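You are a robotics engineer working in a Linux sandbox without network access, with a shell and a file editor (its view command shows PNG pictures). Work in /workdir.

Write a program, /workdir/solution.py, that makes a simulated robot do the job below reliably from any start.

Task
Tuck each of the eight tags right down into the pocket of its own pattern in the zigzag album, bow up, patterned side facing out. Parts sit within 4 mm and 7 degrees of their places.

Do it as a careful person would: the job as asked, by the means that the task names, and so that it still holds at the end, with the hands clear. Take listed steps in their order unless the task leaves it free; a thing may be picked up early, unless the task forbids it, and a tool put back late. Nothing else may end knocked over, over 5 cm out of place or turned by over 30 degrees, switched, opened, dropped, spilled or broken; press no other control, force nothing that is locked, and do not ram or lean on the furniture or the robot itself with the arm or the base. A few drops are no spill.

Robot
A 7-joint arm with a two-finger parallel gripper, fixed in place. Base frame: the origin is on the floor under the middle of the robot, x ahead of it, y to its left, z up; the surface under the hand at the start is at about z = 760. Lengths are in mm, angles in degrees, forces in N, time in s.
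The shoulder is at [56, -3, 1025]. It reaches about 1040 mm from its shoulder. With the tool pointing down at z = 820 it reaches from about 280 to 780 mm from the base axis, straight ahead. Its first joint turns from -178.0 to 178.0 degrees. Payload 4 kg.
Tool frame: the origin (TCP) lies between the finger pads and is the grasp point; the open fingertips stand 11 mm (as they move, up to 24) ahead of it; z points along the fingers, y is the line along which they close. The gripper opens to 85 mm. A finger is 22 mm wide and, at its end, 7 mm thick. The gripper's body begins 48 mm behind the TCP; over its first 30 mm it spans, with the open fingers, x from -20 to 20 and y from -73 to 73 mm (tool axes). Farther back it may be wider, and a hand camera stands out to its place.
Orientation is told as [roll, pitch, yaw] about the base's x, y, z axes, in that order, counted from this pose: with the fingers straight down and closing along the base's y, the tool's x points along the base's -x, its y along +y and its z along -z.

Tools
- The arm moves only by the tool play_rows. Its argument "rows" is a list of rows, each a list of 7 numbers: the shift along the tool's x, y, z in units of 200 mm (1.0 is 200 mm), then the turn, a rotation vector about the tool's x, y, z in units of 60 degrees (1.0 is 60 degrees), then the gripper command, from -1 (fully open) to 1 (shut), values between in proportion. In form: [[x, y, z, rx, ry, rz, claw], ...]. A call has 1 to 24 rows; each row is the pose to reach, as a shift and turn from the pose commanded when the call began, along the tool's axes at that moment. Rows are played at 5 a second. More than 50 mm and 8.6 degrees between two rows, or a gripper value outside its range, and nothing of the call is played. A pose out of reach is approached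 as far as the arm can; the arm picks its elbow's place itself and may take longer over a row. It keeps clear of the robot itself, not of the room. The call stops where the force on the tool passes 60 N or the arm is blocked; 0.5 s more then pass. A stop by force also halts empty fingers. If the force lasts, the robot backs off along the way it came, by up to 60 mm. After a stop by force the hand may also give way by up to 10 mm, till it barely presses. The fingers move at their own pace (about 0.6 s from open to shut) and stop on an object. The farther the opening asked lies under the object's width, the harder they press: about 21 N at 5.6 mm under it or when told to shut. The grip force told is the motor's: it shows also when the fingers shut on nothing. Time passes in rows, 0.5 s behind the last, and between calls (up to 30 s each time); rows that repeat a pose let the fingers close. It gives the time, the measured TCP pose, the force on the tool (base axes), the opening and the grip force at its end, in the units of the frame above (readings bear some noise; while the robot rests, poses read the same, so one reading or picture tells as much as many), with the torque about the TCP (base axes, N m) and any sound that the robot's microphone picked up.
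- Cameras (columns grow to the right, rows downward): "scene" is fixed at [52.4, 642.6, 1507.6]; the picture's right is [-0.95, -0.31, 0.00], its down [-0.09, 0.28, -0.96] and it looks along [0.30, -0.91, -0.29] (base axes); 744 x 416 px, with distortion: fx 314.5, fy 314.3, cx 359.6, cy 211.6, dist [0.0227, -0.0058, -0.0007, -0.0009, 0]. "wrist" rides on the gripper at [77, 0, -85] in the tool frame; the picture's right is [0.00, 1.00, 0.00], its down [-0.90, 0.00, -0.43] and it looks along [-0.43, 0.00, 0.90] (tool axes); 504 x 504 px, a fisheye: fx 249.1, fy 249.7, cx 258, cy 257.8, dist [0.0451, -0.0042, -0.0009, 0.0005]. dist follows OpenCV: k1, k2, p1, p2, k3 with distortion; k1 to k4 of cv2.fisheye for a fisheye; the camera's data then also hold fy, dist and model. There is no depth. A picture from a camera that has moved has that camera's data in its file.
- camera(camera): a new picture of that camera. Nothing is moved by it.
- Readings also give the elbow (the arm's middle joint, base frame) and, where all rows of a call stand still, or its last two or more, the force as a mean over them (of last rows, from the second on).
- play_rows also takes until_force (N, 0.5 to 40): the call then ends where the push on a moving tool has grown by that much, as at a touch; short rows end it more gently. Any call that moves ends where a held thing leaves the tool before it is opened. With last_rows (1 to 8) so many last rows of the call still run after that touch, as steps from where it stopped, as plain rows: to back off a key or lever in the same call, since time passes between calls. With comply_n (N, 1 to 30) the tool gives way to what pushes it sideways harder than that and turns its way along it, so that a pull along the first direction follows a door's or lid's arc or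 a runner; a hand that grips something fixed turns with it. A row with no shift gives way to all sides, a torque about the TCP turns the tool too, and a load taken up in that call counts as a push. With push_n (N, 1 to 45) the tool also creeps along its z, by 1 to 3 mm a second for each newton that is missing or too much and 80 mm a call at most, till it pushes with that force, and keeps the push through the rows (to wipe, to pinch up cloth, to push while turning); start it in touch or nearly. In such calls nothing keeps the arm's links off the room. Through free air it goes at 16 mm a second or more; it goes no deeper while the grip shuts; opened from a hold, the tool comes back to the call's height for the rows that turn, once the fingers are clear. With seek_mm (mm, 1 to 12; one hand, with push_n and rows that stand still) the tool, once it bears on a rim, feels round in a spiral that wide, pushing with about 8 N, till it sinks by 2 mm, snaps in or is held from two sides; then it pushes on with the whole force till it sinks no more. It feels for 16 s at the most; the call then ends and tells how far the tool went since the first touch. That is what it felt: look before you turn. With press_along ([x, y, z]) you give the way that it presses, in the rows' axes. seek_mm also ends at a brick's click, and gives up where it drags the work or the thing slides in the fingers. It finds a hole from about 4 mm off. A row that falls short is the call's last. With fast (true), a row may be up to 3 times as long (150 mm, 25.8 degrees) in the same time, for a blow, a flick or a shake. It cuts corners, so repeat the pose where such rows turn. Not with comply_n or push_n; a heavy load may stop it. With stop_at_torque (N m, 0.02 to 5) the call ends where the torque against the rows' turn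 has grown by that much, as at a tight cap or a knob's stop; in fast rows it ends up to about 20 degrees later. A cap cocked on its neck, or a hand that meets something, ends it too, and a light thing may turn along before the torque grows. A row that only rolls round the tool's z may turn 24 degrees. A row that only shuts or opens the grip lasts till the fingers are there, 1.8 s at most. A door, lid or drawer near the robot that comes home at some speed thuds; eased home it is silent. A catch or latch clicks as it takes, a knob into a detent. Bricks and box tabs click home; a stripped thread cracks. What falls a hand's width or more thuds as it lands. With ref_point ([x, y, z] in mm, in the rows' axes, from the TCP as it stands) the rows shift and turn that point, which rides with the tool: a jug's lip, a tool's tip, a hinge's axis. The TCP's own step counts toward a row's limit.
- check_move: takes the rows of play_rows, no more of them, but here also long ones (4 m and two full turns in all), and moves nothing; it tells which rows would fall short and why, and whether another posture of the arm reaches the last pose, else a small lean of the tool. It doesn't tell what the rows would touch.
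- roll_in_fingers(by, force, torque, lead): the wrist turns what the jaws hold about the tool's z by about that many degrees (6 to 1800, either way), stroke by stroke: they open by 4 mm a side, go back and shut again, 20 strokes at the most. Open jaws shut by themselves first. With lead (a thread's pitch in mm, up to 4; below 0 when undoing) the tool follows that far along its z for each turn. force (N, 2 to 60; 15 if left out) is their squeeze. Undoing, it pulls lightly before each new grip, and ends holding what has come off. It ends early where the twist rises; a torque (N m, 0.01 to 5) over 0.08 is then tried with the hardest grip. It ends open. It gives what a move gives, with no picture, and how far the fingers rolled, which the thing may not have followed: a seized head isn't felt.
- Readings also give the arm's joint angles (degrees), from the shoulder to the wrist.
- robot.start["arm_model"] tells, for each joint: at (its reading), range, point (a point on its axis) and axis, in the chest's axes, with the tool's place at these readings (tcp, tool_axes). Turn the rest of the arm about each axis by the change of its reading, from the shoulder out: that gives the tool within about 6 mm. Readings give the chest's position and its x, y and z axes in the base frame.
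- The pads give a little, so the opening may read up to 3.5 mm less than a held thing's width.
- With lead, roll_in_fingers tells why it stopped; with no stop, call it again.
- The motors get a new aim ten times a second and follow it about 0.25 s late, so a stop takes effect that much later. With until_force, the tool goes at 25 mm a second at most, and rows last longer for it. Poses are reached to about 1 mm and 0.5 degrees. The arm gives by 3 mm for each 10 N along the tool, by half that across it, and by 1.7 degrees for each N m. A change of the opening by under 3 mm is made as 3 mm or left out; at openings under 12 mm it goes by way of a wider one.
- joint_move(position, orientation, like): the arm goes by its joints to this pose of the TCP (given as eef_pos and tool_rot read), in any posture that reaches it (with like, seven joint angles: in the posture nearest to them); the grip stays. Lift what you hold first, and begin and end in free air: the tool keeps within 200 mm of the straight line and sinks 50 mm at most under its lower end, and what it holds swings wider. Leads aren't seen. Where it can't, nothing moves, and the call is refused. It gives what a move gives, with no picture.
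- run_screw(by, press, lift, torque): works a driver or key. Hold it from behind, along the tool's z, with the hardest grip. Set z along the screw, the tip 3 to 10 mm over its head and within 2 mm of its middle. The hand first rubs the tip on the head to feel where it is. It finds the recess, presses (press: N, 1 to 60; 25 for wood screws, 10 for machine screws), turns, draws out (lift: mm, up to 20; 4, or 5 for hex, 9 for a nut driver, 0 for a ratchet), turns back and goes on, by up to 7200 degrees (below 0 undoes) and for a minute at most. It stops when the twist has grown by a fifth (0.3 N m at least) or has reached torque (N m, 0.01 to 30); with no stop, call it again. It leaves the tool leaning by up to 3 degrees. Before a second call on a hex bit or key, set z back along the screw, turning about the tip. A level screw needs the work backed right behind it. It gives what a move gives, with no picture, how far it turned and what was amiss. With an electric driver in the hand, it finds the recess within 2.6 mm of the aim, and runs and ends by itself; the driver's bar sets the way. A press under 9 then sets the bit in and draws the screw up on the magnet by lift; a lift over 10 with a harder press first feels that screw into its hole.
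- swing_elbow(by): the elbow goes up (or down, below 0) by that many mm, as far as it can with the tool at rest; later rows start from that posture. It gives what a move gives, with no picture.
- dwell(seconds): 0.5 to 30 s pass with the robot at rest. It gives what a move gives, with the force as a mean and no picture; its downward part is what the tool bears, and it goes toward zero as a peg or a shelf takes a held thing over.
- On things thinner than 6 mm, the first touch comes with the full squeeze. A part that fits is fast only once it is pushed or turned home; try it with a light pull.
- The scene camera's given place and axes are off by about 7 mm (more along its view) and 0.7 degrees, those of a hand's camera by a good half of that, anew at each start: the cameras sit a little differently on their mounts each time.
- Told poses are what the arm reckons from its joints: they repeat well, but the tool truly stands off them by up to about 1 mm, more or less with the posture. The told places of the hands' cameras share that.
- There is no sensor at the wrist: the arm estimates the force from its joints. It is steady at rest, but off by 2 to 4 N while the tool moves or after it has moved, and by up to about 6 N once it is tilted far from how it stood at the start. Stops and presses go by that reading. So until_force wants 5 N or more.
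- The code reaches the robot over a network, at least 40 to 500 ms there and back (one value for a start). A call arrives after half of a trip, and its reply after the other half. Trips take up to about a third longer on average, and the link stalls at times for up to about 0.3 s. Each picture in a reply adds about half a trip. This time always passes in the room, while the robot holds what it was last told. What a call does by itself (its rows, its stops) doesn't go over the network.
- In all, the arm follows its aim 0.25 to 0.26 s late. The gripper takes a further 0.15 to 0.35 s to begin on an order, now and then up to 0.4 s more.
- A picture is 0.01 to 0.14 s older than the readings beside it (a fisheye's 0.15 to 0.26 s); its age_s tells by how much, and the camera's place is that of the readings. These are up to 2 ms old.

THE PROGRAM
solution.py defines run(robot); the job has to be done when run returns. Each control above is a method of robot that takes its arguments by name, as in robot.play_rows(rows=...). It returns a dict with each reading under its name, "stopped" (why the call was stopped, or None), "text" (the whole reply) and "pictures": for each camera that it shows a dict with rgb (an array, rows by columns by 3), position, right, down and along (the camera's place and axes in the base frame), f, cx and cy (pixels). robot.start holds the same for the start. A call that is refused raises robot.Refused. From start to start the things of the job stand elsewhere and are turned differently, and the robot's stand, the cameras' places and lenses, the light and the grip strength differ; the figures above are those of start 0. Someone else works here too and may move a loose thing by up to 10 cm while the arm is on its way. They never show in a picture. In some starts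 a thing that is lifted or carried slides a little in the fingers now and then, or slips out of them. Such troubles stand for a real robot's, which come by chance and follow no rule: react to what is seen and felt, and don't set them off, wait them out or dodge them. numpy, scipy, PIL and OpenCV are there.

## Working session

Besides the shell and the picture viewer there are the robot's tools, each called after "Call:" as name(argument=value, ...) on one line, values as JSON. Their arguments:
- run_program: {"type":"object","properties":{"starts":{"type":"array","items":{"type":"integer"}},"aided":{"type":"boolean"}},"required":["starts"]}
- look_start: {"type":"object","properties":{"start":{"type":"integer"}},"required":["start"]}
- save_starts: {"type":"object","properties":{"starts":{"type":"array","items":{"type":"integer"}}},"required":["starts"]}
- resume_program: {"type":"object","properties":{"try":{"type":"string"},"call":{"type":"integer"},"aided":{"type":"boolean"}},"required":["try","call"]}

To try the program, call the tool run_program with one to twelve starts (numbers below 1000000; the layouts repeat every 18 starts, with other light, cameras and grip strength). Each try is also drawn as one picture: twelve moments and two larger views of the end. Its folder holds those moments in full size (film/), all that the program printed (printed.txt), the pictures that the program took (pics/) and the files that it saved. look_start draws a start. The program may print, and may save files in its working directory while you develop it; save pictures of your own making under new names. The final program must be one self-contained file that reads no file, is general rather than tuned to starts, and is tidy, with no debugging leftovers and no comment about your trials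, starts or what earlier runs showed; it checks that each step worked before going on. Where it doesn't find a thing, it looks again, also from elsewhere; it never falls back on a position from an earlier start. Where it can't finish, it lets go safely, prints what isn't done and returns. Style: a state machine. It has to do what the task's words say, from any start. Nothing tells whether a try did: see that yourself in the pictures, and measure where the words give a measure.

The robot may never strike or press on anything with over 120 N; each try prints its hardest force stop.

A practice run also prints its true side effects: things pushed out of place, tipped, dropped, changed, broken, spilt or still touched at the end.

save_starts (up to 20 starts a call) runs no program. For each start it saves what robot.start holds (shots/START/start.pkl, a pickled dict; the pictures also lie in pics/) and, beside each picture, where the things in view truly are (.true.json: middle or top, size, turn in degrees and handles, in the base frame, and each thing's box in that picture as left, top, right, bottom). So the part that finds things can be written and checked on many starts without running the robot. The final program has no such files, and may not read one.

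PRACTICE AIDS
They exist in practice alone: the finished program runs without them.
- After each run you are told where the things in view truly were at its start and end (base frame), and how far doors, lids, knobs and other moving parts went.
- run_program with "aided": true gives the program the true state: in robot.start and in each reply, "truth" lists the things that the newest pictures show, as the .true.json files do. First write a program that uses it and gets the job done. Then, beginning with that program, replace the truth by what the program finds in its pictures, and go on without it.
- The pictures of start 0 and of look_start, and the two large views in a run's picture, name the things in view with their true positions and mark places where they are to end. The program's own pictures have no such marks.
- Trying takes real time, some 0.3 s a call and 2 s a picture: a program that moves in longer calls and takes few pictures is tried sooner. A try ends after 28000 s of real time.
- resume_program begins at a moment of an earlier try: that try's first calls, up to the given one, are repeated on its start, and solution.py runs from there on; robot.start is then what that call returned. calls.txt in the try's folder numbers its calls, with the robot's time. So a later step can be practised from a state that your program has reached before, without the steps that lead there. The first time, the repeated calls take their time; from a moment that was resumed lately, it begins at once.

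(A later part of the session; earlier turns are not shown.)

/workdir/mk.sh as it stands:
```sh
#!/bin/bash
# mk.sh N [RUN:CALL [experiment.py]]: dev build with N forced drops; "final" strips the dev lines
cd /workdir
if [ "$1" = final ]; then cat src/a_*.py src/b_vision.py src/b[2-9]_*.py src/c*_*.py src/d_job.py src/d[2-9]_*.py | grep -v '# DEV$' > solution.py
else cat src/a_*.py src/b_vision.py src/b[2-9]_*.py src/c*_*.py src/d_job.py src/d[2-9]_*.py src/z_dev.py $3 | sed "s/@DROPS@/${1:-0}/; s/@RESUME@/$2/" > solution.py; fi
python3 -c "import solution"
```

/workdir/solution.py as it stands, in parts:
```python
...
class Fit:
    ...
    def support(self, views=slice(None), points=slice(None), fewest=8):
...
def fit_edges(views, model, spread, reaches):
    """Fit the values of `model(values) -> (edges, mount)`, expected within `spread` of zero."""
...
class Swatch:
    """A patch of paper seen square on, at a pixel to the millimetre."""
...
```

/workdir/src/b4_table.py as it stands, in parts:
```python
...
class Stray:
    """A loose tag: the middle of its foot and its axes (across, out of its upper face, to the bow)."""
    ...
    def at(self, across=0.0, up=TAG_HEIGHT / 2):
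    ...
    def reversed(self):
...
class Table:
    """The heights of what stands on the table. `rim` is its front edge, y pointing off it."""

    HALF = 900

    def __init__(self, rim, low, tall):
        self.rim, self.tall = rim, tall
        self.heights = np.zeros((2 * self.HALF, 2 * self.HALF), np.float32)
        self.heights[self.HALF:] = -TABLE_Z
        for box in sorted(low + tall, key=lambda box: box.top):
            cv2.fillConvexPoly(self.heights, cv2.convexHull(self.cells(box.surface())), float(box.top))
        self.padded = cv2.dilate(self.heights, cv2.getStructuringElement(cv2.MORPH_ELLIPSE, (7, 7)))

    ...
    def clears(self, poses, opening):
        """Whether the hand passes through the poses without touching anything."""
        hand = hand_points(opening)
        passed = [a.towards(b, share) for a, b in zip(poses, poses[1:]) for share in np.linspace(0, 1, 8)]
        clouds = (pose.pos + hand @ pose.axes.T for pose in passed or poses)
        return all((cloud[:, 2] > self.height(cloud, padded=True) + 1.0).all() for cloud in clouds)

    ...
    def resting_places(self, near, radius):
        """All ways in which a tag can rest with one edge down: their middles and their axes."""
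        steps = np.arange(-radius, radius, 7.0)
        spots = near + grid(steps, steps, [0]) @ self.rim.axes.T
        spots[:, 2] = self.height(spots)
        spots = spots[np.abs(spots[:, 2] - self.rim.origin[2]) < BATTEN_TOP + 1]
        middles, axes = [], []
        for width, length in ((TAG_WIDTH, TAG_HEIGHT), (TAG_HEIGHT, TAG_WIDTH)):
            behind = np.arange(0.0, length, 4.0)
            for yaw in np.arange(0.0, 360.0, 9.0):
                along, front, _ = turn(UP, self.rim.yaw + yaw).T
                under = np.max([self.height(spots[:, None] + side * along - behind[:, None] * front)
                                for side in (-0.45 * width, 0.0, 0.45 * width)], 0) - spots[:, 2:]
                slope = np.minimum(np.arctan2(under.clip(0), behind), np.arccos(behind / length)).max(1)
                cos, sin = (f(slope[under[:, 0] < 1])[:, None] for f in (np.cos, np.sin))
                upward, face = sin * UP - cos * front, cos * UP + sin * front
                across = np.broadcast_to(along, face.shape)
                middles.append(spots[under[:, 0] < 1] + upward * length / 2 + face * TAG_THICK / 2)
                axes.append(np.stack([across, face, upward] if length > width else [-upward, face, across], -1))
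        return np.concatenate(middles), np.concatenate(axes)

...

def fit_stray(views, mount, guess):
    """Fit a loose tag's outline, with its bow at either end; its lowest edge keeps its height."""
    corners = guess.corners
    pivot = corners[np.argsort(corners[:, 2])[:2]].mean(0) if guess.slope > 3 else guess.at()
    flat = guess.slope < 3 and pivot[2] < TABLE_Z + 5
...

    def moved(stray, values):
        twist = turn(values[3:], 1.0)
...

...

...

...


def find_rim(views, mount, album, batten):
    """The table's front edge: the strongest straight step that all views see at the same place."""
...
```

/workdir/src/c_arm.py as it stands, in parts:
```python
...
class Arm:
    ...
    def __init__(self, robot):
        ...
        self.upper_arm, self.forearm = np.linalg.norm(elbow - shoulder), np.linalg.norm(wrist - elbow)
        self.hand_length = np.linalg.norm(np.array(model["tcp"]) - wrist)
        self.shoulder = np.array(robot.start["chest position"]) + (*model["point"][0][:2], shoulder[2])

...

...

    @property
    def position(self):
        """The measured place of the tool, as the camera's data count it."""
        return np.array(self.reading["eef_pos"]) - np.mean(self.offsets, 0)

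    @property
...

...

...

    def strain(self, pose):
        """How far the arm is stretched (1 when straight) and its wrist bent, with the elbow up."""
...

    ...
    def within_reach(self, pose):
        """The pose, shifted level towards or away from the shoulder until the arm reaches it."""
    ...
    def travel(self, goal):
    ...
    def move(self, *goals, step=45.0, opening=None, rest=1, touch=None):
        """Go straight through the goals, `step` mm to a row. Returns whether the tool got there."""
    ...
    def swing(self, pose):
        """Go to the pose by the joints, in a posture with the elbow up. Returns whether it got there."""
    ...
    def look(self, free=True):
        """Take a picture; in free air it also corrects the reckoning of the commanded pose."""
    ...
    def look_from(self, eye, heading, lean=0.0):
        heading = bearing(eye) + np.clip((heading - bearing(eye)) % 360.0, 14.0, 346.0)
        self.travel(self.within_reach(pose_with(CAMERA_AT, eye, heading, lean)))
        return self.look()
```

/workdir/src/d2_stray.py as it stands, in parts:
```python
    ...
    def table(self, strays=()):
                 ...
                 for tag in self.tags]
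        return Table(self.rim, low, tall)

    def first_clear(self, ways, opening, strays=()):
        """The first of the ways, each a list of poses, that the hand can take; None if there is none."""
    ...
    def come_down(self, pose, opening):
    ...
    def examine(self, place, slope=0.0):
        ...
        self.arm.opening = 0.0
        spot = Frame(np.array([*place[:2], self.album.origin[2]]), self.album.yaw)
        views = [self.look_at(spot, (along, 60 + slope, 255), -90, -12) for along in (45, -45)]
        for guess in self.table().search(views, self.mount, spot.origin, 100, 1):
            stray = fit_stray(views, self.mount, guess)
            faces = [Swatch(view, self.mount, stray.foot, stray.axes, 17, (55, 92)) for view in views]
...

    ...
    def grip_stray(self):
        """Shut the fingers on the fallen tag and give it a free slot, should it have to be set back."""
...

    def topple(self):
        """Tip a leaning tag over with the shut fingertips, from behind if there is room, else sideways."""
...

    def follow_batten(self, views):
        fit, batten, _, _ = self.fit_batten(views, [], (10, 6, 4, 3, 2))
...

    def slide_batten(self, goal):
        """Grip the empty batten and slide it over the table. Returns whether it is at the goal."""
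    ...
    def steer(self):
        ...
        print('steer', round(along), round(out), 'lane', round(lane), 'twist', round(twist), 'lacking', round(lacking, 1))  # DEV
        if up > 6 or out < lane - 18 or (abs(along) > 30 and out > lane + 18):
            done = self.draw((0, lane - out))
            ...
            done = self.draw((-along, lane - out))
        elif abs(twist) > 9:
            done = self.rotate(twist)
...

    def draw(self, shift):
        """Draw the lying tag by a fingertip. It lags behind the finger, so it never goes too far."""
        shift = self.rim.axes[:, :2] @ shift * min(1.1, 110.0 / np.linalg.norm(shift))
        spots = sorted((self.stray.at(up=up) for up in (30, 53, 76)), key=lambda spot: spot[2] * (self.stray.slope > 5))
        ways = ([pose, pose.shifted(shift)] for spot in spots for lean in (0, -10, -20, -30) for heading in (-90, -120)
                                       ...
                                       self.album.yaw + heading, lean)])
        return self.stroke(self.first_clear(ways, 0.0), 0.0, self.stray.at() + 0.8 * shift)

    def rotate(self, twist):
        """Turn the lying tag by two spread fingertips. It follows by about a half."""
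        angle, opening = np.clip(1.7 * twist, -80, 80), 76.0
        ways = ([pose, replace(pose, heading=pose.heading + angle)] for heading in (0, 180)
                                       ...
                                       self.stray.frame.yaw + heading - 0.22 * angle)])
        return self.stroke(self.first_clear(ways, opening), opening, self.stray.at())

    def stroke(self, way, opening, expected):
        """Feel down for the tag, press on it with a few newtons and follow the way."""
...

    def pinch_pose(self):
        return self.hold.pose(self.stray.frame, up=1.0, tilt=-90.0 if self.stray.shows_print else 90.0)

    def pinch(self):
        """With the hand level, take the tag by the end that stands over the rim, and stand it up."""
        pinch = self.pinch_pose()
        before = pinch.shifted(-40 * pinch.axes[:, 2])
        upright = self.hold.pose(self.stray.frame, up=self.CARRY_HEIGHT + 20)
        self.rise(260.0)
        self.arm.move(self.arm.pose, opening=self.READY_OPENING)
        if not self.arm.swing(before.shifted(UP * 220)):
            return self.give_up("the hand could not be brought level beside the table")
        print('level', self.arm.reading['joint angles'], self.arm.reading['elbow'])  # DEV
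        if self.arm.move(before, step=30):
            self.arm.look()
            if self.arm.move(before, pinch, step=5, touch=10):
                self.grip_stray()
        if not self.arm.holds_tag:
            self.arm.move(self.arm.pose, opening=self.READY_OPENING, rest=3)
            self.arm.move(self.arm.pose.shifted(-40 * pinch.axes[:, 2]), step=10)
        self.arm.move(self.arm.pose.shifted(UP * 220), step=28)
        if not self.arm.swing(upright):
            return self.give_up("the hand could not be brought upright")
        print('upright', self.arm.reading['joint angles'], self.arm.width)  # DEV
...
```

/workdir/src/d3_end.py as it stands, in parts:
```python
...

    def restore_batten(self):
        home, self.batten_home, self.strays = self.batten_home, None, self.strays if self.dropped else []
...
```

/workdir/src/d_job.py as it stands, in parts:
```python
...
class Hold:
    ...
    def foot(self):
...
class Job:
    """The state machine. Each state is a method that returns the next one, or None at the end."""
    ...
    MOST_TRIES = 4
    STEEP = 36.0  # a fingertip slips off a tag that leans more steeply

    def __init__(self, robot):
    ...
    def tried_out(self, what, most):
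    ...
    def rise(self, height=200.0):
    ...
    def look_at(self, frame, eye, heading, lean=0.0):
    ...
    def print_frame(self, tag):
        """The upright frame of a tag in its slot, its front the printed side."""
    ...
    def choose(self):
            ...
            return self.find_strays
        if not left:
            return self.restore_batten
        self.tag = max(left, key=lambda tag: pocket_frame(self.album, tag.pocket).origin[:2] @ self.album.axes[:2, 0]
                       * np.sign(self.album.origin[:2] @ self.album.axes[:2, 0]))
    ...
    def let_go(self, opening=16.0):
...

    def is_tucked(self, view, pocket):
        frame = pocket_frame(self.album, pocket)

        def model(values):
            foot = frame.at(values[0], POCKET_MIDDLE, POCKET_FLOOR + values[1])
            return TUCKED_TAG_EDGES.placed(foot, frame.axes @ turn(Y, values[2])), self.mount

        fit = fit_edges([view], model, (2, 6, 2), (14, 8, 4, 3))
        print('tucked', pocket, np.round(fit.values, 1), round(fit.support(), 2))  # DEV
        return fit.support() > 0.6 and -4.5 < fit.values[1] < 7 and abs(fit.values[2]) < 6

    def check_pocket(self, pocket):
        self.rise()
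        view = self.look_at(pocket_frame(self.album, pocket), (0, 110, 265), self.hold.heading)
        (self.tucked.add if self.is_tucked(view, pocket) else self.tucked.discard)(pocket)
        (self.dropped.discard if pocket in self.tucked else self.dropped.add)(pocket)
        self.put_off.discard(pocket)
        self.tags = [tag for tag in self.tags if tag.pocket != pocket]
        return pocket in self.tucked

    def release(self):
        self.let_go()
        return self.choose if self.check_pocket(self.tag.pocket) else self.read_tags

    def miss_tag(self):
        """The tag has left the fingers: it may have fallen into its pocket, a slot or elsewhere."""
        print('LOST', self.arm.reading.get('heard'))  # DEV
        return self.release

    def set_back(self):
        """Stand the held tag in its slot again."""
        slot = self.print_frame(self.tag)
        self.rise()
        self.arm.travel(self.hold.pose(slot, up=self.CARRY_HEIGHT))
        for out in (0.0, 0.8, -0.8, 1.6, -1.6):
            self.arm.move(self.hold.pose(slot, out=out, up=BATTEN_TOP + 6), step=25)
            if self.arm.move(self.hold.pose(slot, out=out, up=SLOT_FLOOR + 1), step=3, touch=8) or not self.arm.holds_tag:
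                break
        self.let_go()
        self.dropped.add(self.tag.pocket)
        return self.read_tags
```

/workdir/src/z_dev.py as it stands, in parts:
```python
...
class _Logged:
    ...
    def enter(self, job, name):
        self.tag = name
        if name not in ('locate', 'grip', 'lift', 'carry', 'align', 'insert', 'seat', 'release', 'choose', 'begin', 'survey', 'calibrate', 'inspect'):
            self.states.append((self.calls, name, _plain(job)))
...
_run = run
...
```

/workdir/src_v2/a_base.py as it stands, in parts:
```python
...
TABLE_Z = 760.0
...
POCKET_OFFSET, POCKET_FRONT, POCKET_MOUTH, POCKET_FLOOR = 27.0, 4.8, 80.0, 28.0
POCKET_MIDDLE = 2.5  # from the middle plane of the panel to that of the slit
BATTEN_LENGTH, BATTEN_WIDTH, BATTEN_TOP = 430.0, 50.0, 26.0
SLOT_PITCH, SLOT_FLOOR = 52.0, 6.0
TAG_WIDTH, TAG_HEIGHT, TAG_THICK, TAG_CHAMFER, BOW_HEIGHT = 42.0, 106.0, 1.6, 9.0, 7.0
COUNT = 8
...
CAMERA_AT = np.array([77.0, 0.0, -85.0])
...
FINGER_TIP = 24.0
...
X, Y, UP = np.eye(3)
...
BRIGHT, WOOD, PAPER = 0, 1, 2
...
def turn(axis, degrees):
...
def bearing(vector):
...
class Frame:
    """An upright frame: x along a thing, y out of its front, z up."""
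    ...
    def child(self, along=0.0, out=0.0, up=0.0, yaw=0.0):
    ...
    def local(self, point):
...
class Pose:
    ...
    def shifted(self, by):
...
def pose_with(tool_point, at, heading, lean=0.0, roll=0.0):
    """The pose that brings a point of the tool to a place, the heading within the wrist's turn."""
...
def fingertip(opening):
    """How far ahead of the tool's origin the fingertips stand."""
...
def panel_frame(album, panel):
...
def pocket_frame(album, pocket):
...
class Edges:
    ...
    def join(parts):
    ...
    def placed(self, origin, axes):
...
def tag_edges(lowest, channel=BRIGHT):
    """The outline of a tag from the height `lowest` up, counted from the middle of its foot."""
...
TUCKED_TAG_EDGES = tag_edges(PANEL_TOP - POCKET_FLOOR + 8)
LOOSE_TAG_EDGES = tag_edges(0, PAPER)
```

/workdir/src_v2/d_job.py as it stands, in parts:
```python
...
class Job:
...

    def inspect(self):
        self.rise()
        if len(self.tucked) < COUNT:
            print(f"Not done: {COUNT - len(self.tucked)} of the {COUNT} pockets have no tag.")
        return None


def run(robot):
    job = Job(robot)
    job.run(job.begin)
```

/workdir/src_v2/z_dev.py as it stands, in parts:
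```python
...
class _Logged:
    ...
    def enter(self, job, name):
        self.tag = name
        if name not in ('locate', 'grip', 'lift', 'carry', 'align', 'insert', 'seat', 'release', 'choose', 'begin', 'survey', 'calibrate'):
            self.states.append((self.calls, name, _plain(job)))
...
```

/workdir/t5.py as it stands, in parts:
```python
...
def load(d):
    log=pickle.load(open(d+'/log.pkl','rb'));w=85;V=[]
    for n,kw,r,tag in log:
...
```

View /workdir/v/a.png

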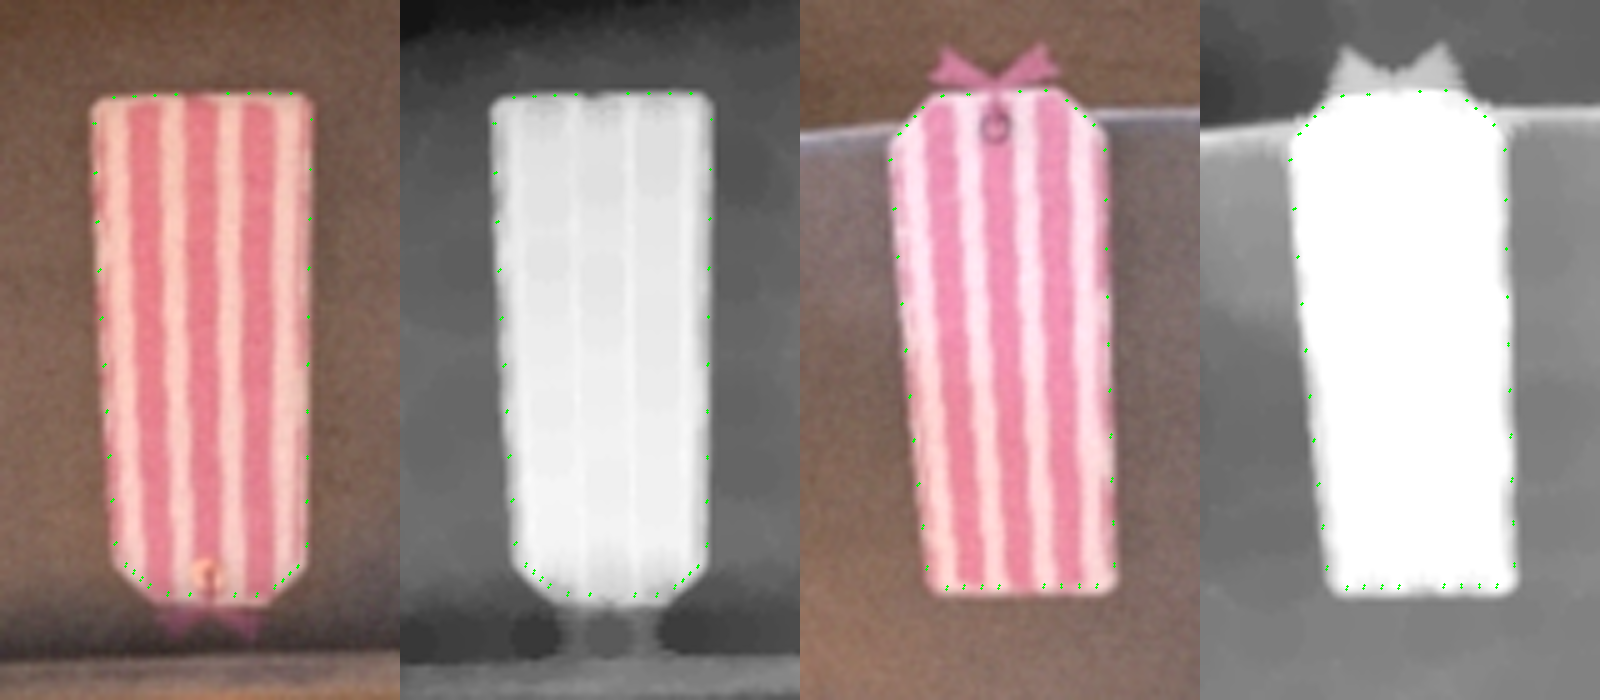

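```bash
cd /workdir && cat > ed.py <<'E'
def sub(path, old, new, count=1):
    s=open('/workdir/src/'+path).read()
    assert s.count(old)>=1, (path, old)
    open('/workdir/src/'+path,'w').write(s.replace(old,new,count))
def between(path, start, end, new):
    s=open('/workdir/src/'+path).read()
    i=s.index(start); j=s.index(end,i) if end else len(s)
    open('/workdir/src/'+path,'w').write(s[:i]+new+s[j:])
E
python3 - <<'E'
from ed import *
sub('a_base.py','LOOSE_TAG_EDGES = tag_edges(0, PAPER)','LOOSE_TAG_EDGES = tag_edges(0, PAPER).placed(-0.7 * UP, np.diag([1.025, 1.0, 1.025]))  # as blur widens it')
between('b4_table.py','def fit_stray(','def find_rim(','''def fit_stray(views, mount, guess, table_z):
    """Fit a loose tag's outline, with its bow at either end."""
    corners = guess.corners
    flat = guess.slope < 3
    pivot = guess.at() if flat else corners[np.argsort(corners[:, 2])[:2]].mean(0)

    def moved(stray, values):
        twist = turn(values[3:], 1.0)
        return Stray(pivot + values[:3] + twist @ (stray.foot - pivot), twist @ stray.axes)

    def fitted(stray):
        def model(values):
            tag = moved(stray, values)
            return LOOSE_TAG_EDGES.placed(tag.foot, tag.axes), mount

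        fit = fit_edges(views, model, (8, 8, 5 if flat else 1.5, 5, 5, 8), (10, 7, 5, 3, 2.5))
        print('  stray fit', round(fit.support(), 2), np.round(fit.values, 1))  # DEV
        return replace(moved(stray, fit.values), support=fit.support())

    stray = max(map(fitted, (guess, guess.reversed())), key=lambda stray: stray.support)
    if stray.slope > 5 or stray.at()[2] > table_z + 6:
        return stray
    return replace(stray, foot=np.array([*stray.foot[:2], table_z + TAG_THICK / 2]),
                   axes=turn(UP, stray.frame.yaw) @ turn(X, 90))


''')
sub('d2_stray.py','fit_stray(views, self.mount, guess)','fit_stray(views, self.mount, guess, spot.origin[2])')
between('d2_stray.py','    def pinch_pose(self):',None,'''    def pinch_pose(self):
        """The level pose that holds the lying tag, told so that the hand first leans to it, then rolls."""
        pose = self.hold.pose(self.stray.frame, up=1.0, tilt=-90.0 if self.stray.shows_print else 90.0)
        camera, _, fingers = pose.axes.T
        return pose_with(np.zeros(3), pose.pos, bearing(fingers), -90.0, 90.0 * np.sign(np.cross(camera, fingers)[2]))

    def pinch(self):
        """With the hand level, take the tag by the end that stands over the rim, and stand it up."""
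        pinch = self.pinch_pose()
        back = -40 * pinch.axes[:, 2]
        high = pinch.shifted(back + 230 * UP)
        way = [replace(high, lean=0.0, roll=0.0), replace(high, roll=0.0), high]
        if self.arm.move(*way, pinch.shifted(back), step=35, opening=self.READY_OPENING):
            print('level', self.arm.reading['joint angles'], self.arm.reading['elbow'])  # DEV
            self.arm.look()
            if not (self.arm.move(pinch.shifted(back), pinch, step=5, touch=10) and self.grip_stray()):
                self.arm.move(self.arm.pose, opening=self.READY_OPENING, rest=3)
                self.arm.move(pinch.shifted(back), step=10)
        if not self.arm.move(self.arm.pose.shifted(UP * 40), *way[::-1], step=(20, 35, 35, 35)):
            self.arm.swing(way[0])
        print('upright', self.arm.reading['joint angles'], self.arm.width, self.arm.reading['stopped'])  # DEV
        return self.lift if self.arm.holds_tag else self.find_strays
''')
sub('c_arm.py','''        self.travel(self.within_reach(pose_with(CAMERA_AT, eye, heading, lean)))
''','''        pose = self.within_reach(pose_with(CAMERA_AT, eye, heading, lean))
        if not self.travel(pose) and self.position[2] > TABLE_Z + 170:
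            print('SWING', self.reading['stopped'], self.reading['joint angles'])  # DEV
            self.swing(pose)
''')
between('d_job.py','    def is_tucked(','    def set_back(','''    def is_tucked(self, view, pocket):
        """Whether the top of a tag with the pocket's print stands where a tucked tag's does."""
        frame = pocket_frame(self.album, pocket)

        def stance(values):
            return frame.at(values[0], POCKET_MIDDLE, POCKET_FLOOR + values[1]), frame.axes @ turn(Y, values[2])

        fit = fit_edges([view], lambda values: (TUCKED_TAG_EDGES.placed(*stance(values)), self.mount),
                        (2, 6, 2), (14, 8, 4, 3))
        face = Swatch(view, self.mount, *stance(fit.values), 17, (55, 92))
        unlikeness = [face.unlikeness(other) for other in self.prints]
        print('tucked', pocket, np.round(fit.values, 1), round(fit.support(), 2), np.argmin(unlikeness), np.round(np.sort(unlikeness)[:2], 2))  # DEV
        return (fit.support() > 0.6 and -4.5 < fit.values[1] < 7 and abs(fit.values[2]) < 6
                and unlikeness[pocket] < min(0.75, min(unlikeness) + 0.15))

    def look_level_at(self, frame):
        """From low down, a tag that merely leans on the panel can't be taken for a tucked one."""
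        self.rise()
        return self.look_at(frame, (0, 185, 210), -90, -35)

    def note_pocket(self, pocket, tucked):
        (self.tucked.add if tucked else self.tucked.discard)(pocket)
        (self.dropped.discard if tucked else self.dropped.add)(pocket)
        self.put_off.discard(pocket)
        self.tags = [tag for tag in self.tags if tag.pocket != pocket]
        return self.choose if tucked else self.read_tags

    def release(self):
        self.let_go()
        self.rise()
        view = self.look_at(self.pocket, (0, 110, 265), self.hold.heading)
        if not self.is_tucked(view, self.tag.pocket):
            return self.check_pocket
        return self.note_pocket(self.tag.pocket, True)

    def miss_tag(self):
        """The tag has left the fingers: it may have fallen into its pocket, a slot or elsewhere."""
        print('LOST', self.arm.reading.get('heard'))  # DEV
        self.let_go()
        return self.check_pocket

    def check_pocket(self):
        return self.note_pocket(self.tag.pocket, self.is_tucked(self.look_level_at(self.pocket), self.tag.pocket))

''')
between('d_job.py','    def set_back(',None,'''    def stand_in_slot(self):
        slot = self.print_frame(self.tag)
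        self.rise()
        self.arm.travel(self.arm.within_reach(self.hold.pose(slot, up=self.CARRY_HEIGHT)))
        for out in (0.0, 0.8, -0.8, 1.6, -1.6):
            self.arm.move(self.hold.pose(slot, out=out, up=BATTEN_TOP + 6), step=25)
            if self.arm.move(self.hold.pose(slot, out=out, up=SLOT_FLOOR + 1), step=3, touch=8) or not self.arm.holds_tag:
                break
        self.let_go()

    def set_back(self):
        """Stand the held tag in its slot again, to take it anew."""
        self.stand_in_slot()
        return self.note_pocket(self.tag.pocket, False)
''')
sub('d_job.py','''        if not left:
            return self.restore_batten
''','''        if not left:
            return self.inspect
''')
between('d3_end.py','    def restore_batten(',None,'''    def inspect(self):
        """Look at all pockets once more, now that the hand has done."""
        views = [self.look_level_at(panel_frame(self.album, panel)) for panel in range(COUNT // 2)]
        amiss = [pocket for pocket in sorted(self.tucked) if not self.is_tucked(views[pocket // 2], pocket)
                 and not self.is_tucked(self.look_level_at(pocket_frame(self.album, pocket)), pocket)]
        for pocket in amiss:
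            self.note_pocket(pocket, False)
        return self.choose if amiss and not self.tried_out("inspect", 2) else self.finish

    def give_up(self, why):
        print("Stopped:", why)
        if self.arm.holds_tag:
            self.stand_in_slot()
        return self.finish

    def finish(self):
        if self.batten_home and not self.slide_batten(self.batten_home):
            print("Not done: the batten is not back in its place.")
        self.rise(260.0)
        if len(self.tucked) < COUNT:
            print(f"Not done: {COUNT - len(self.tucked)} of the {COUNT} pockets have no tag.")
        return None


def run(robot):
    job = Job(robot)
    job.run(job.begin)
''')
sub('d_job.py','''        self.put_off.discard(pocket)
''','''        self.put_off.discard(pocket)
        self.strays = [stray for stray in self.strays if stray.pocket != pocket]
''')
sub('z_dev.py',"'calibrate', 'inspect'):","'calibrate'):")
E
./mk.sh 0 012_start14:188
cat > t24.py <<'E'
from t5 import *
import solution as S, io, contextlib
# replay main flow on logs to print the tucked lines
for d in sys.argv[1:]:
    log=pickle.load(open(d+'/log.pkl','rb'))
    class Done(Exception): pass
    class R:
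        start=log[0][2];Refused=KeyError;i=0
        def enter(s,job,name): pass
        def __getattr__(s,n):
            def c(**kw):
                s.i+=1
                if s.i>=len(log) or log[s.i][0]!=n: raise Done
                return log[s.i][2]
            return c
    f=io.StringIO()
    with contextlib.redirect_stdout(f):
        try: S._run(R())
        except Done: pass
    print(d,' | '.join(l[7:8]+' '+l[l.index(']')+2:] for l in f.getvalue().splitlines() if l.startswith('tucked')))
E
python3 t24.py runs/011_start1 runs/011_start4 runs/011_start104 runs/011_start106 runs/011_start107
```

```text
runs/011_start1 7 1.0 7 [0.16 1.06] | 6 1.0 6 [0.1  0.42]
runs/011_start4 7 1.0 7 [0.13 1.05] | 6 1.0 6 [0.08 0.42] | 5 1.0 5 [0.21 1.  ] | 4 0.94 4 [0.03 0.74] | 3 1.0 3 [0.27 1.14] | 2 0.97 2 [0.11 0.87] | 1 1.0 1 [0.09 0.46]
runs/011_start104 7 1.0 7 [0.13 1.06] | 6 1.0 6 [0.09 0.41] | 5 1.0 5 [0.26 1.05] | 4 0.97 4 [0.05 0.76] | 3 1.0 3 [0.26 1.14] | 2 1.0 2 [0.1  0.88] | 1 1.0 1 [0.1  0.44] | 0 1.0 0 [0.19 1.19]
runs/011_start106 7 1.0 7 [0.14 1.09] | 6 1.0 6 [0.13 0.44]
runs/011_start107 7 1.0 7 [0.12 1.04] | 6 1.0 6 [0.09 0.41] | 5 1.0 5 [0.25 1.02] | 4 0.94 4 [0.04 0.77] | 3 1.0 3 [0.34 1.13] | 2 1.0 2 [0.11 0.85] | 1 1.0 1 [0.11 0.42] | 0 1.0 0 [0.15 1.19]
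```

Call:
resume_program(try="012_start14", call=188, aided=true)

```text
start 14: the program ran to its end; ended at 496 s after 144 calls; force stops 0; side effects: lamp was pushed out of place; picture: runs/017_start14/film.png
truly, at the start (base frame, mm): teal pocket tag middle [535.0, 67.0, 822.0], turned -132.0 degrees; pink pocket tag middle [462.0, -8.0, 822.0], turned -132.0 degrees; yellow pocket tag middle [600.0, 148.0, 822.0], turned -132.0 degrees; black pocket tag middle [393.0, -86.0, 822.0], turned 48.0 degrees; purple pocket tag middle [569.0, 106.0, 822.0], turned -132.0 degrees; green pocket tag middle [359.0, -124.0, 822.0], turned -132.0 degrees; red pocket tag middle [431.0, -50.0, 822.0], turned -132.0 degrees; blue pocket tag middle [500.0, 28.0, 822.0], turned 48.0 degrees; metal table lamp middle [696.0, -364.0, 1081.0], turned -135.0 degrees; album cover middle [460.0, -462.0, 822.0], turned to 139.3 degrees (shut 0.0, open 194.0); pocket album middle [598.0, -102.0, 812.0], turned -135.0 degrees; lamp button middle [650.0, -376.0, 789.0], slid to -0.0 (shut 0.0, open 4.0); lamp shade middle [696.0, -364.0, 1289.0], turned to 0.0 degrees (shut 0.0, open 360.0); slotted batten middle [481.0, 10.0, 773.0], turned -132.0 degrees; dotted tag middle [419.0, -605.0, 840.0], turned -135.0 degrees; scrapbook album middle [412.0, -641.0, 822.0], turned -135.0 degrees
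truly, at the end (base frame, mm): teal pocket tag middle [742.0, 17.0, 844.0], turned -153.0 degrees; pink pocket tag middle [693.0, -7.0, 844.0], turned -153.0 degrees; yellow pocket tag middle [614.0, 69.0, 761.0], turned -31.0 degrees; black pocket tag middle [630.0, -93.0, 844.0], turned -117.0 degrees; purple pocket tag middle [589.0, -128.0, 835.0], turned -153.0 degrees; green pocket tag middle [508.0, -83.0, 772.0], turned -153.0 degrees; red pocket tag middle [503.0, -197.0, 844.0], turned -117.0 degrees; blue pocket tag middle [536.0, -53.0, 772.0], turned 36.0 degrees; slotted batten middle [482.0, 11.0, 773.0], turned -132.0 degrees; pocket album middle [603.0, -107.0, 812.0], turned -135.0 degrees; album cover middle [460.0, -462.0, 822.0], turned to 139.3 degrees (shut 0.0, open 194.0); metal table lamp middle [717.0, -414.0, 1081.0], turned -146.0 degrees
truly, parts that move: album cover turns from 0 (shut) to 194 (open) degrees: 139.3 at the start, 139.3 to 139.3 on the way, 139.3 at the end; lamp button slides from 0 (shut) to 4 (open) mm: -0 at the start, -0 to -0 on the way, -0 at the end; lamp shade turns from 0 (shut) to 360 (open) degrees: 0 at the start, -0.9 to 0 on the way, -0.9 at the end; g to h drawer slides from 0 (shut) to 240 (open) mm: 0 at the start, 0 to 0 on the way, 0 at the end; a drawer slides from 0 (shut) to 240 (open) mm: 0 at the start, 0 to 0 on the way, 0 at the end; blue drawer slides from 0 (shut) to 240 (open) mm: 0 at the start, 0 to 0 on the way, 0 at the end; lace drawer slides from 0 (shut) to 240 (open) mm: 0 at the start, 0 to 0 on the way, 0 at the end; red drawer slides from 0 (shut) to 240 (open) mm: 0 at the start, 0 to 0 on the way, 0 at the end
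```

```bash
cd /workdir && cat > lg.py <<'E'
import pickle,numpy as np,sys
d,off,a,b=sys.argv[1],*map(int,sys.argv[2:5])
log=pickle.load(open('runs/'+d+'/log.pkl','rb'))
for i,(n,kw,r,tag) in enumerate(log):
    if a<=i+off<=b and n!='camera': print(i+off,tag,n[:5],len(kw.get('rows',[])),np.round(r['eef_pos']),np.round(r['tool_rot']),np.round(r['joint angles']).astype(int).tolist(),r['contact_force'],(r.get('stopped') or '')[:90],r.get('heard') or '')
E
cat runs/017_start14/dev.txt | grep -v "stray fit\|^search" | cut -c1-170 | head -80
```

```text
== find_strays after call 188
batten 0.78 [ -4.4 168.7  -0. ] 3.9
rim 0.069 [ -3.44 262.98   0.  ] 0.75
examine [-29.2  94.6  10.1] slope 3 yaw 308 up 0.04 support 0.19 0.96 2 | gree err [20.83 11.08 -2.76] tilt 102 yaw 162
examine [144.6  83.3  13.9] slope 13 yaw 1 up 0.23 support 1.0 0.28 5 | yell err [-0.58  1.09  1.03] tilt 78 yaw 181
examine [ -3.6 100.5  18. ] slope 17 yaw 352 up -0.3 support 0.5 1.0 2 | blue err [ 0.6   1.83 -5.84] tilt 93 yaw 350
SWING stopped in row 7: the arm was blocked; the commanded pose is now the measured one [-29.3, 45.4, -14.3, 57.8, 16.6, 67.7, 149.7]
examine [-130.4 -292.3    0.8] slope 0 yaw 342 up 0.0 support 0.14 1.06 0 | red  err [   3.89 -302.94  -83.03] tilt 0 yaw 198
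== clear_lane after call 221
batten grip 50.0 [1.4, 2.0, 0.6]
batten slid 50.0 [-0.9, 1.3, 0.6] None
batten 0.87 [-184.3  229.6    0. ] 0.8
== steer after call 235
examine [145.   82.2  12.2] slope 13 yaw 1 up 0.22 support 1.0 0.27 5 | yell err [-0.11 -0.01 -0.6 ] tilt 78 yaw 181
steer 41 -179 lane -137 twist 180 lacking 219.6
stroke True 4.6 0 [-0.8, 0.1, 1.0]
  drawn [0.6, 0.6, 0.0] 
== steer after call 245
examine [144.1  83.2  13.8] slope 13 yaw 1 up 0.22 support 1.0 0.26 5 | yell err [-1.07 -0.33  0.95] tilt 78 yaw 181
steer 40 -178 lane -137 twist -180 lacking 218.5
stroke True 2.4 0 [-1.0, 1.2, 1.4]
  drawn [0.5, 0.3, -0.4] 
== steer after call 256
examine [144.9  83.   13.5] slope 13 yaw 0 up 0.22 support 1.0 0.25 5 | yell err [-0.94  0.08  0.67] tilt 78 yaw 181
steer 41 -179 lane -137 twist -180 lacking 218.9
stroke True 2.9 0 [-1.7, 0.4, 2.0]
  drawn [-0.4, 0.9, 1.0] 
== steer after call 267
examine [144.6  82.3  12.7] slope 13 yaw 0 up 0.22 support 0.88 0.26 5 | yell err [-0.52 -1.27 -0.13] tilt 78 yaw 180
steer 41 -179 lane -137 twist -180 lacking 219.5
stroke False -7.2 0 [0.1, 0.9, 1.6]
== steer after call 277
examine [220.2 137.6   0.8] slope 0 yaw 8 up 0.0 support 1.0 0.28 5 | yell err [ 0.51 -0.32 -0.03] tilt 90 yaw 188
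steer 116 -125 lane -137 twist 172 lacking 163.6
stroke True 0.1 0 [-0.7, 0.4, 0.8]
  drawn [0.8, 2.9, 5.3] 
== steer after call 288
examine [128.9 127.3   0.8] slope 0 yaw 11 up 0.0 support 0.99 0.27 5 | yell err [-0.37 -0.03 -0.03] tilt 90 yaw 191
steer 25 -134 lane -137 twist 169 lacking 172.5
stroke True 0.5 0.0 [-1.0, 0.9, 1.3]
  drawn [-0.3, -0.1, 5.4] 
== steer after call 300
examine [128.  123.5   0.8] slope 0 yaw 58 up 0.0 support 1.0 0.28 5 | yell err [-0.58  1.15 -0.03] tilt 90 yaw 238
steer 22 -139 lane -137 twist 123 lacking 165.1
stroke True 0.1 0.0 [-0.3, 1.2, 2.6]
  drawn [-0.3, 1.7, 4.9] 
== steer after call 312
examine [131.6 118.    0.8] slope 0 yaw 104 up 0.0 support 1.0 0.29 5 | yell err [-0.5   0.55 -0.03] tilt 90 yaw 284
steer 25 -148 lane -137 twist 77 lacking 151.0
Stopped: a fallen tag lies where the hand can't get at it
== finish after call 317
batten grip 50.0 [-0.9, 0.7, 1.3]
batten slid 50.0 [-1.2, 1.2, 0.3] None
batten 0.9 [ -4.1 168.8  -0. ] 3.6
Not done: 3 of the 8 pockets have no tag.
```

View /workdir/runs/017_start14/film.png

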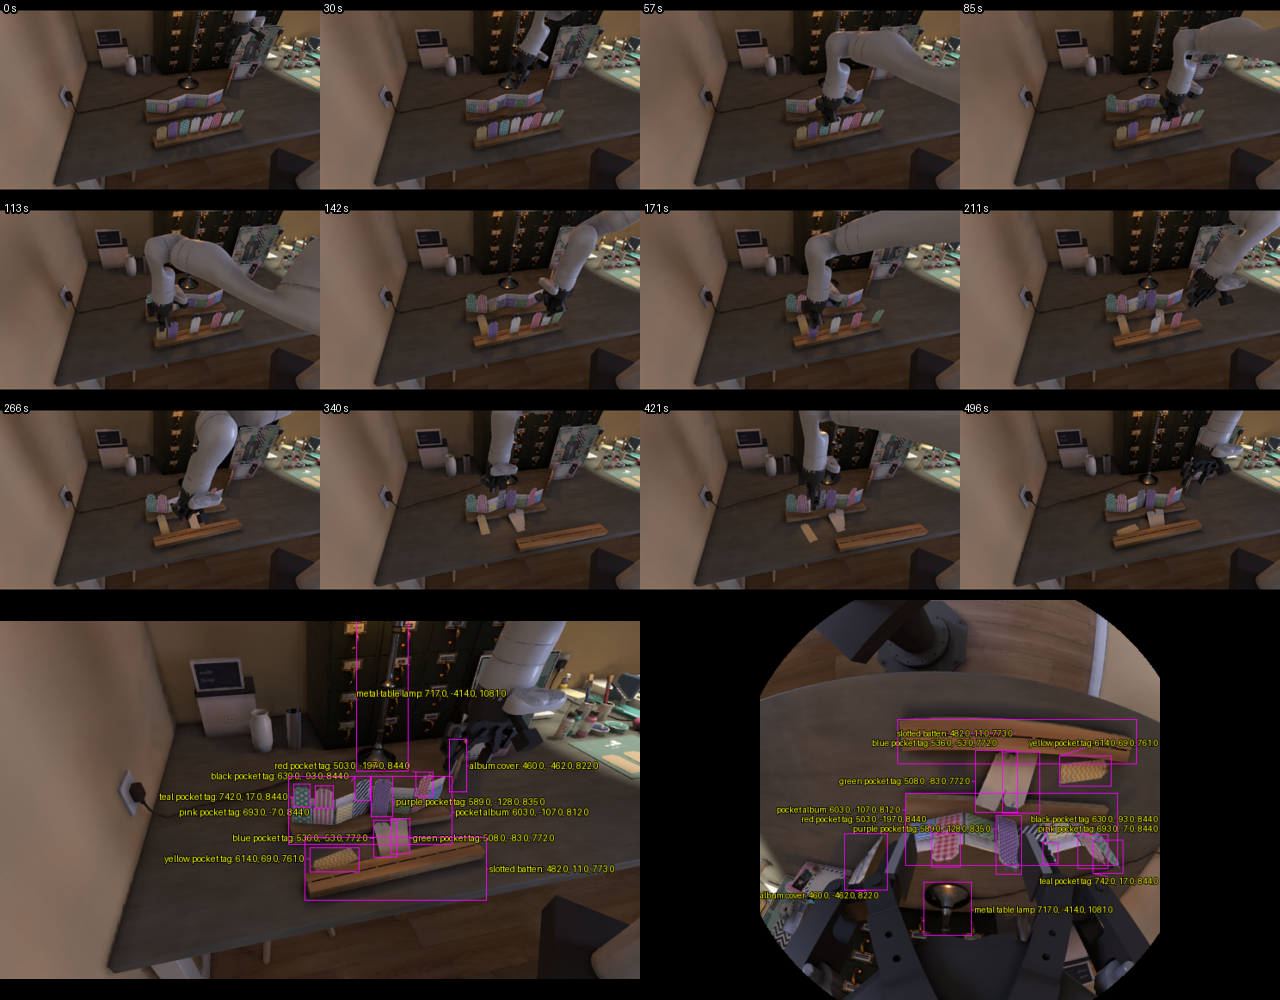

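```bash
cd /workdir && cat > tr.py <<'E'
import pickle,sys
d,off=sys.argv[1],int(sys.argv[2]);log=pickle.load(open('runs/'+d+'/log.pkl','rb'));last={}
for i,(n,kw,r,tag) in enumerate(log):
    for t in r.get('truth',[]):
        if any(k in t['name'] for k in sys.argv[3:]):
            v=(t['centre'],t.get('yaw'))
            if last.get(t['name'])!=v: print(i+off,tag,t['name'],v)
            last[t['name']]=v
E
python3 tr.py 012_start14 0 "pocket album"; python3 tr.py 017_start14 188 "pocket album" "table lamp"| grep -v "cord\|plug"; python3 tr.py 011_start104 0 "pocket album"; python3 lg.py 017_start14 188 266 277
```

```text
0  pocket album ([598.0, -102.0, 812.0], -135.0)
41 insert pocket album ([598.0, -103.0, 812.0], -135.0)
102 insert pocket album ([599.0, -103.0, 812.0], -135.0)
158 insert pocket album ([599.0, -104.0, 812.0], -135.0)
188  pocket album ([599.0, -104.0, 812.0], -135.0)
188  metal table lamp ([696.0, -364.0, 1081.0], -135.0)
217 find_strays metal table lamp ([698.0, -366.0, 1082.0], -135.0)
218 find_strays metal table lamp ([705.0, -428.0, 1089.0], -136.0)
220 find_strays metal table lamp ([702.0, -492.0, 1089.0], -143.0)
221 find_strays metal table lamp ([703.0, -491.0, 1089.0], -143.0)
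222 clear_lane metal table lamp ([737.0, -444.0, 1087.0], -147.0)
238 steer metal table lamp ([717.0, -414.0, 1081.0], -146.0)
324 finish pocket album ([603.0, -107.0, 812.0], -135.0)
0  pocket album ([598.0, -102.0, 812.0], -135.0)
41 insert pocket album ([598.0, -103.0, 812.0], -135.0)
155 insert pocket album ([599.0, -103.0, 812.0], -135.0)
174 insert pocket album ([599.0, -104.0, 812.0], -135.0)
266 steer play_ 9 [599. 102. 792.] [ -0.  -0. -46.] [10, 48, -1, 83, 2, 49, 123] [-0.4, 0.9, 1.0]  
267 steer play_ 3 [599. 102. 807.] [ -0.  -0. -46.] [10, 46, -2, 83, 2, 51, 123] [-1.3, 0.4, -0.9]  
268 steer play_ 5 [599. 102. 960.] [  0.  -0. -46.] [10, 36, -2, 71, 1, 72, 123] [-0.7, -0.4, -0.4]  
269 steer play_ 3 [674.  90. 948.] [  0. -12. -46.] [14, 42, 2, 64, 9, 68, 119] [0.0, 0.6, 1.1]  
271 steer play_ 3 [609.  27. 948.] [  0. -12. -46.] [9, 32, 2, 83, 10, 58, 122] [-1.0, 0.8, 0.9]  
273 steer play_ 2 [610.  28. 960.] [  0. -12. -46.] [9, 31, 2, 81, 10, 61, 122] [-0.3, 0.5, 0.4]  
274 steer play_ 3 [631.  68. 960.] [  0.  -0. -45.] [6, 40, -1, 64, 1, 76, 128] [-0.6, 1.4, 1.1]  
275 steer play_ 9 [632.  69. 805.] [  0.  -0. -45.] [6, 50, -1, 76, 1, 54, 128] [-1.0, 0.9, 2.1]  
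276 steer play_ 9 [632.  69. 784.] [  0.  -0. -45.] [6, 51, -1, 77, 1, 52, 127] [0.1, 0.9, 1.6]  
277 steer play_ 3 [631.  69. 798.] [  0.  -0. -45.] [6, 50, -1, 77, 1, 53, 127] [-0.9, 0.8, -1.4]  
```

```bash
cd /workdir && python3 - <<'E'
from ed import *
sub('c_arm.py','''        self.hand_length =''','''        self.joint_ranges = np.array(model["range"])
        self.hand_length =''')
sub('c_arm.py','''    def strain(self, pose):''','''    @property
    def at_joint_limit(self):
        return np.abs(self.joint_ranges.T - self.reading["joint angles"]).min() < 2.0

    def strain(self, pose):''')
sub('c_arm.py',"and self.position[2] > TABLE_Z + 170:","and self.at_joint_limit:")
p='b4_table.py'
sub(p,'''`rim` is its front edge, y pointing off it."""''','''`rim` is its front edge, y pointing off it.

    Tags are looked for up to `depth` from the rim.
    """''')
sub(p,'''rim, low, tall):
        self.rim, self.tall = rim, tall''','''rim, depth, low, tall):
        self.rim, self.depth, self.tall = rim, depth, tall''')
sub(p,'''        spots = spots[np.abs(spots[:, 2] - self.rim.origin[2]) < BATTEN_TOP + 1]
''','''        _, out, up = self.rim.local(spots).T
        spots = spots[(np.abs(up) < BATTEN_TOP + 1) & (out > -self.depth)]
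''')
sub(p,"padded=True) + 1.0)","padded=True) + 2.0)")
p='d2_stray.py'
sub(p,"return Table(self.rim, low, tall)","return Table(self.rim, 15 - self.rim.local(self.album.origin)[1], low, tall)")
sub(p,'''        spot = Frame(np.array([*place[:2], self.album.origin[2]]), self.album.yaw)
''','''        along, out, _ = self.album.local(place)
        spot = self.album.child(along, max(out, 20.0))
''')
sub(p,'''(along, 60 + slope, 255), -90, -12) for along in (45, -45)]''','''(aside, 60 + slope, 255), -90, -12) for aside in (45, -45)]''')
between(p,'    def topple(self):','    def follow_batten(','''    def pushes(self):
        """Ways to bring a propped tag down, as the point to push and the fingertip's offsets from it."""
        forward = self.stray.axes[:, 1] * (1, 1, 0)
        forward /= np.linalg.norm(forward)
        corners = self.stray.corners[np.argsort(self.stray.corners[:, 2])]
        yield corners[2:].mean(0), [-24 * forward, 70 * forward]
        for side in sorted((np.cross(forward, UP), np.cross(UP, forward)), key=lambda side: -side @ self.album.axes[:, 1]):
            low, high = (min(pair, key=lambda corner: corner @ side) for pair in (corners[:2], corners[2:]))
            for share in np.arange(0.85, 0.2, -0.06):
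                yield low + share * (high - low), [-20 * side, 45 * side + 24 * forward, 75 * side + 70 * forward]

    def topple(self):
        """Push a propped tag over its support's edge with the shut fingertips, so that it lies flat."""
        ways = ([self.fingertip_at(point + offset - UP * depth, lean) for offset in offsets]
                for point, offsets in self.pushes() for lean in (0, -15, -30)
                for depth in np.unique(np.minimum((7, 14), point[2] - self.rim.origin[2] - 3))[::-1] if depth > 5)
        way = self.first_clear(ways, 0.0)
        print('topple', way and ([self.album.local(p.pos + p.axes[:, 2] * 24).round() for p in way], way[0].lean))  # DEV
        if not way:
            return self.give_up("a fallen tag leans where the hand can't get at it")
        if self.come_down(way[0].shifted(UP * 40), 0.0):
            self.arm.move(*way, step=5, touch=7)
            print('  pushed', self.arm.reading['contact_force'], (self.arm.reading['stopped'] or '')[:30])  # DEV
        return self.find_strays

    def fingertip_at(self, point, lean, heading=-90):
        """The pose that brings the lowest edge of the shut fingers there, leaning away from the album."""
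        return pose_with(FINGER_TIP * UP - 11 * np.sign(lean) * X, point, self.album.yaw + heading, lean)

''')
between(p,'''        if up > 6 or out < lane''','''        elif abs(twist) > 9:''','''        if stray.slope > 6:
            return self.topple
        if up > 6 or (abs(along) > 30 and abs(out - lane) > 18):
            done = self.draw((0, lane - out))
        elif abs(along) > 30:
            done = self.draw((-along, lane - out))
        elif out < -120:
            done = self.draw((-along, -100 - out))
''')
between(p,'''        spots = sorted((self.stray.at(up=up)''','''        return self.stroke(self.first_clear(ways, 0.0)''','''        ways = ([pose, pose.shifted(shift)] for up in (30, 53, 76) for lean in (0, -10, -20, -30) for heading in (-90, -120)
                for pose in [self.fingertip_at(self.stray.at(up=up) - 0.08 * shift + 6 * UP, lean, heading)])
''')
between(p,'''        angle, opening = np.clip''','''        return self.stroke(self.first_clear(ways, opening)''','''        opening = 76.0
        ways = ([pose, replace(pose, heading=pose.heading + angle)] for most in (80, 50, 25) for heading in (0, 180)
                for angle in [np.clip(1.7 * twist, -most, most)]
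                for pose in [pose_with(fingertip(opening) * UP, self.stray.at() + 6 * UP,
                                       self.stray.frame.yaw + heading - 0.22 * angle)])
''')
sub('d_job.py',"    STEEP = 36.0  # a fingertip slips off a tag that leans more steeply\n","    STEEP = 36.0  # a tag that leans more steeply may block a pocket\n")
E
./mk.sh 0 012_start12:197
```

```text
(no output)
```

Call:
resume_program(try="012_start12", call=197, aided=true)

```text
start 12: the program crashed; ended at 1021 s after 538 calls; force stops 0; side effects: tuck purple on the floor; tuck teal on the floor; picture: runs/018_start12/film.png
truly, at the start (base frame, mm): teal pocket tag middle [556.0, 43.0, 822.0], turned -128.0 degrees; pink pocket tag middle [488.0, -36.0, 822.0], turned -128.0 degrees; yellow pocket tag middle [616.0, 127.0, 822.0], turned -128.0 degrees; black pocket tag middle [423.0, -118.0, 822.0], turned 52.0 degrees; purple pocket tag middle [588.0, 83.0, 822.0], turned -128.0 degrees; green pocket tag middle [391.0, -158.0, 822.0], turned -128.0 degrees; red pocket tag middle [459.0, -80.0, 822.0], turned -128.0 degrees; blue pocket tag middle [524.0, 2.0, 822.0], turned 52.0 degrees; slotted batten middle [506.0, -17.0, 773.0], turned -128.0 degrees; pocket album middle [633.0, -138.0, 812.0], turned -135.0 degrees
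truly, at the end (base frame, mm): pink pocket tag middle [728.0, -40.0, 844.0], turned -153.0 degrees; yellow pocket tag middle [687.0, -79.0, 844.0], turned -117.0 degrees; black pocket tag middle [662.0, -129.0, 844.0], turned -117.0 degrees; green pocket tag middle [486.0, -193.0, 761.0], turned 135.0 degrees; red pocket tag middle [536.0, -227.0, 844.0], turned -117.0 degrees; blue pocket tag middle [514.0, -170.0, 762.0], turned -45.0 degrees; pocket album middle [636.0, -140.0, 812.0], turned -135.0 degrees; slotted batten middle [346.0, -110.0, 773.0], turned -135.0 degrees; metal table lamp middle [732.0, -400.0, 1081.0], turned -135.0 degrees; album cover middle [496.0, -497.0, 822.0], turned to 139.3 degrees (shut 0.0, open 194.0); metal table lamp cord middle [950.0, -38.0, 769.0]
truly, parts that move: lamp shade turns from 0 (shut) to 360 (open) degrees: 0 at the start, 0 to 0 on the way, 0 at the end; lamp button slides from 0 (shut) to 4 (open) mm: -0 at the start, -0 to -0 on the way, -0 at the end; album cover turns from 0 (shut) to 194 (open) degrees: 139.3 at the start, 139.3 to 139.3 on the way, 139.3 at the end; pink page turns from 0 (shut) to 186 (open) degrees: 10.6 at the start, 10.6 to 10.6 on the way, 10.6 at the end
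Traceback (most recent call last):
  File "solution.py", line 1551, in run
    else: job.run(getattr(job, name.replace('find_dropped', 'find_strays')))
          ~~~~~~~^^^^^^^^^^^^^^^^^^^^^^^^^^^^^^^^^^^^^^^^^^^^^^^^^^^^^^^^^^^
  File "solution.py", line 822, in run
    state = state()
  File "solution.py", line 1379, in steer
    self.stray = stray = self.examine(self.stray.at())
                         ~~~~~~~~~~~~^^^^^^^^^^^^^^^^^
  File "solution.py", line 1224, in examine
    views = [self.look_at(spot, (aside, 60 + slope, 255), -90, -12) for aside in (45, -45)]
             ~~~~~~~~~~~~^^^^^^^^^^^^^^^^^^^^^^^^^^^^^^^^^^^^^^^^^^
  File "solution.py", line 840, in look_at
    return self.arm.look_from(frame.at(*eye), frame.yaw + heading, lean)
           ~~~~~~~~~~~~~~~~~~^^^^^^^^^^^^^^^^^^^^^^^^^^^^^^^^^^^^^^^^^^^
  File "solution.py", line 753, in look_from
    if not self.travel(pose) and self.at_joint_limit:
                                 ^^^^^^^^^^^^^^^^^^^
  File "solution.py", line 654, in at_joint_limit
    return np.abs(self.joint_ranges.T - self.reading["joint angles"]).min() < 2.0
                  ^^^^^^^^^^^^^^^^^
AttributeError: 'Arm' object has no attribute 'joint_ranges'
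```

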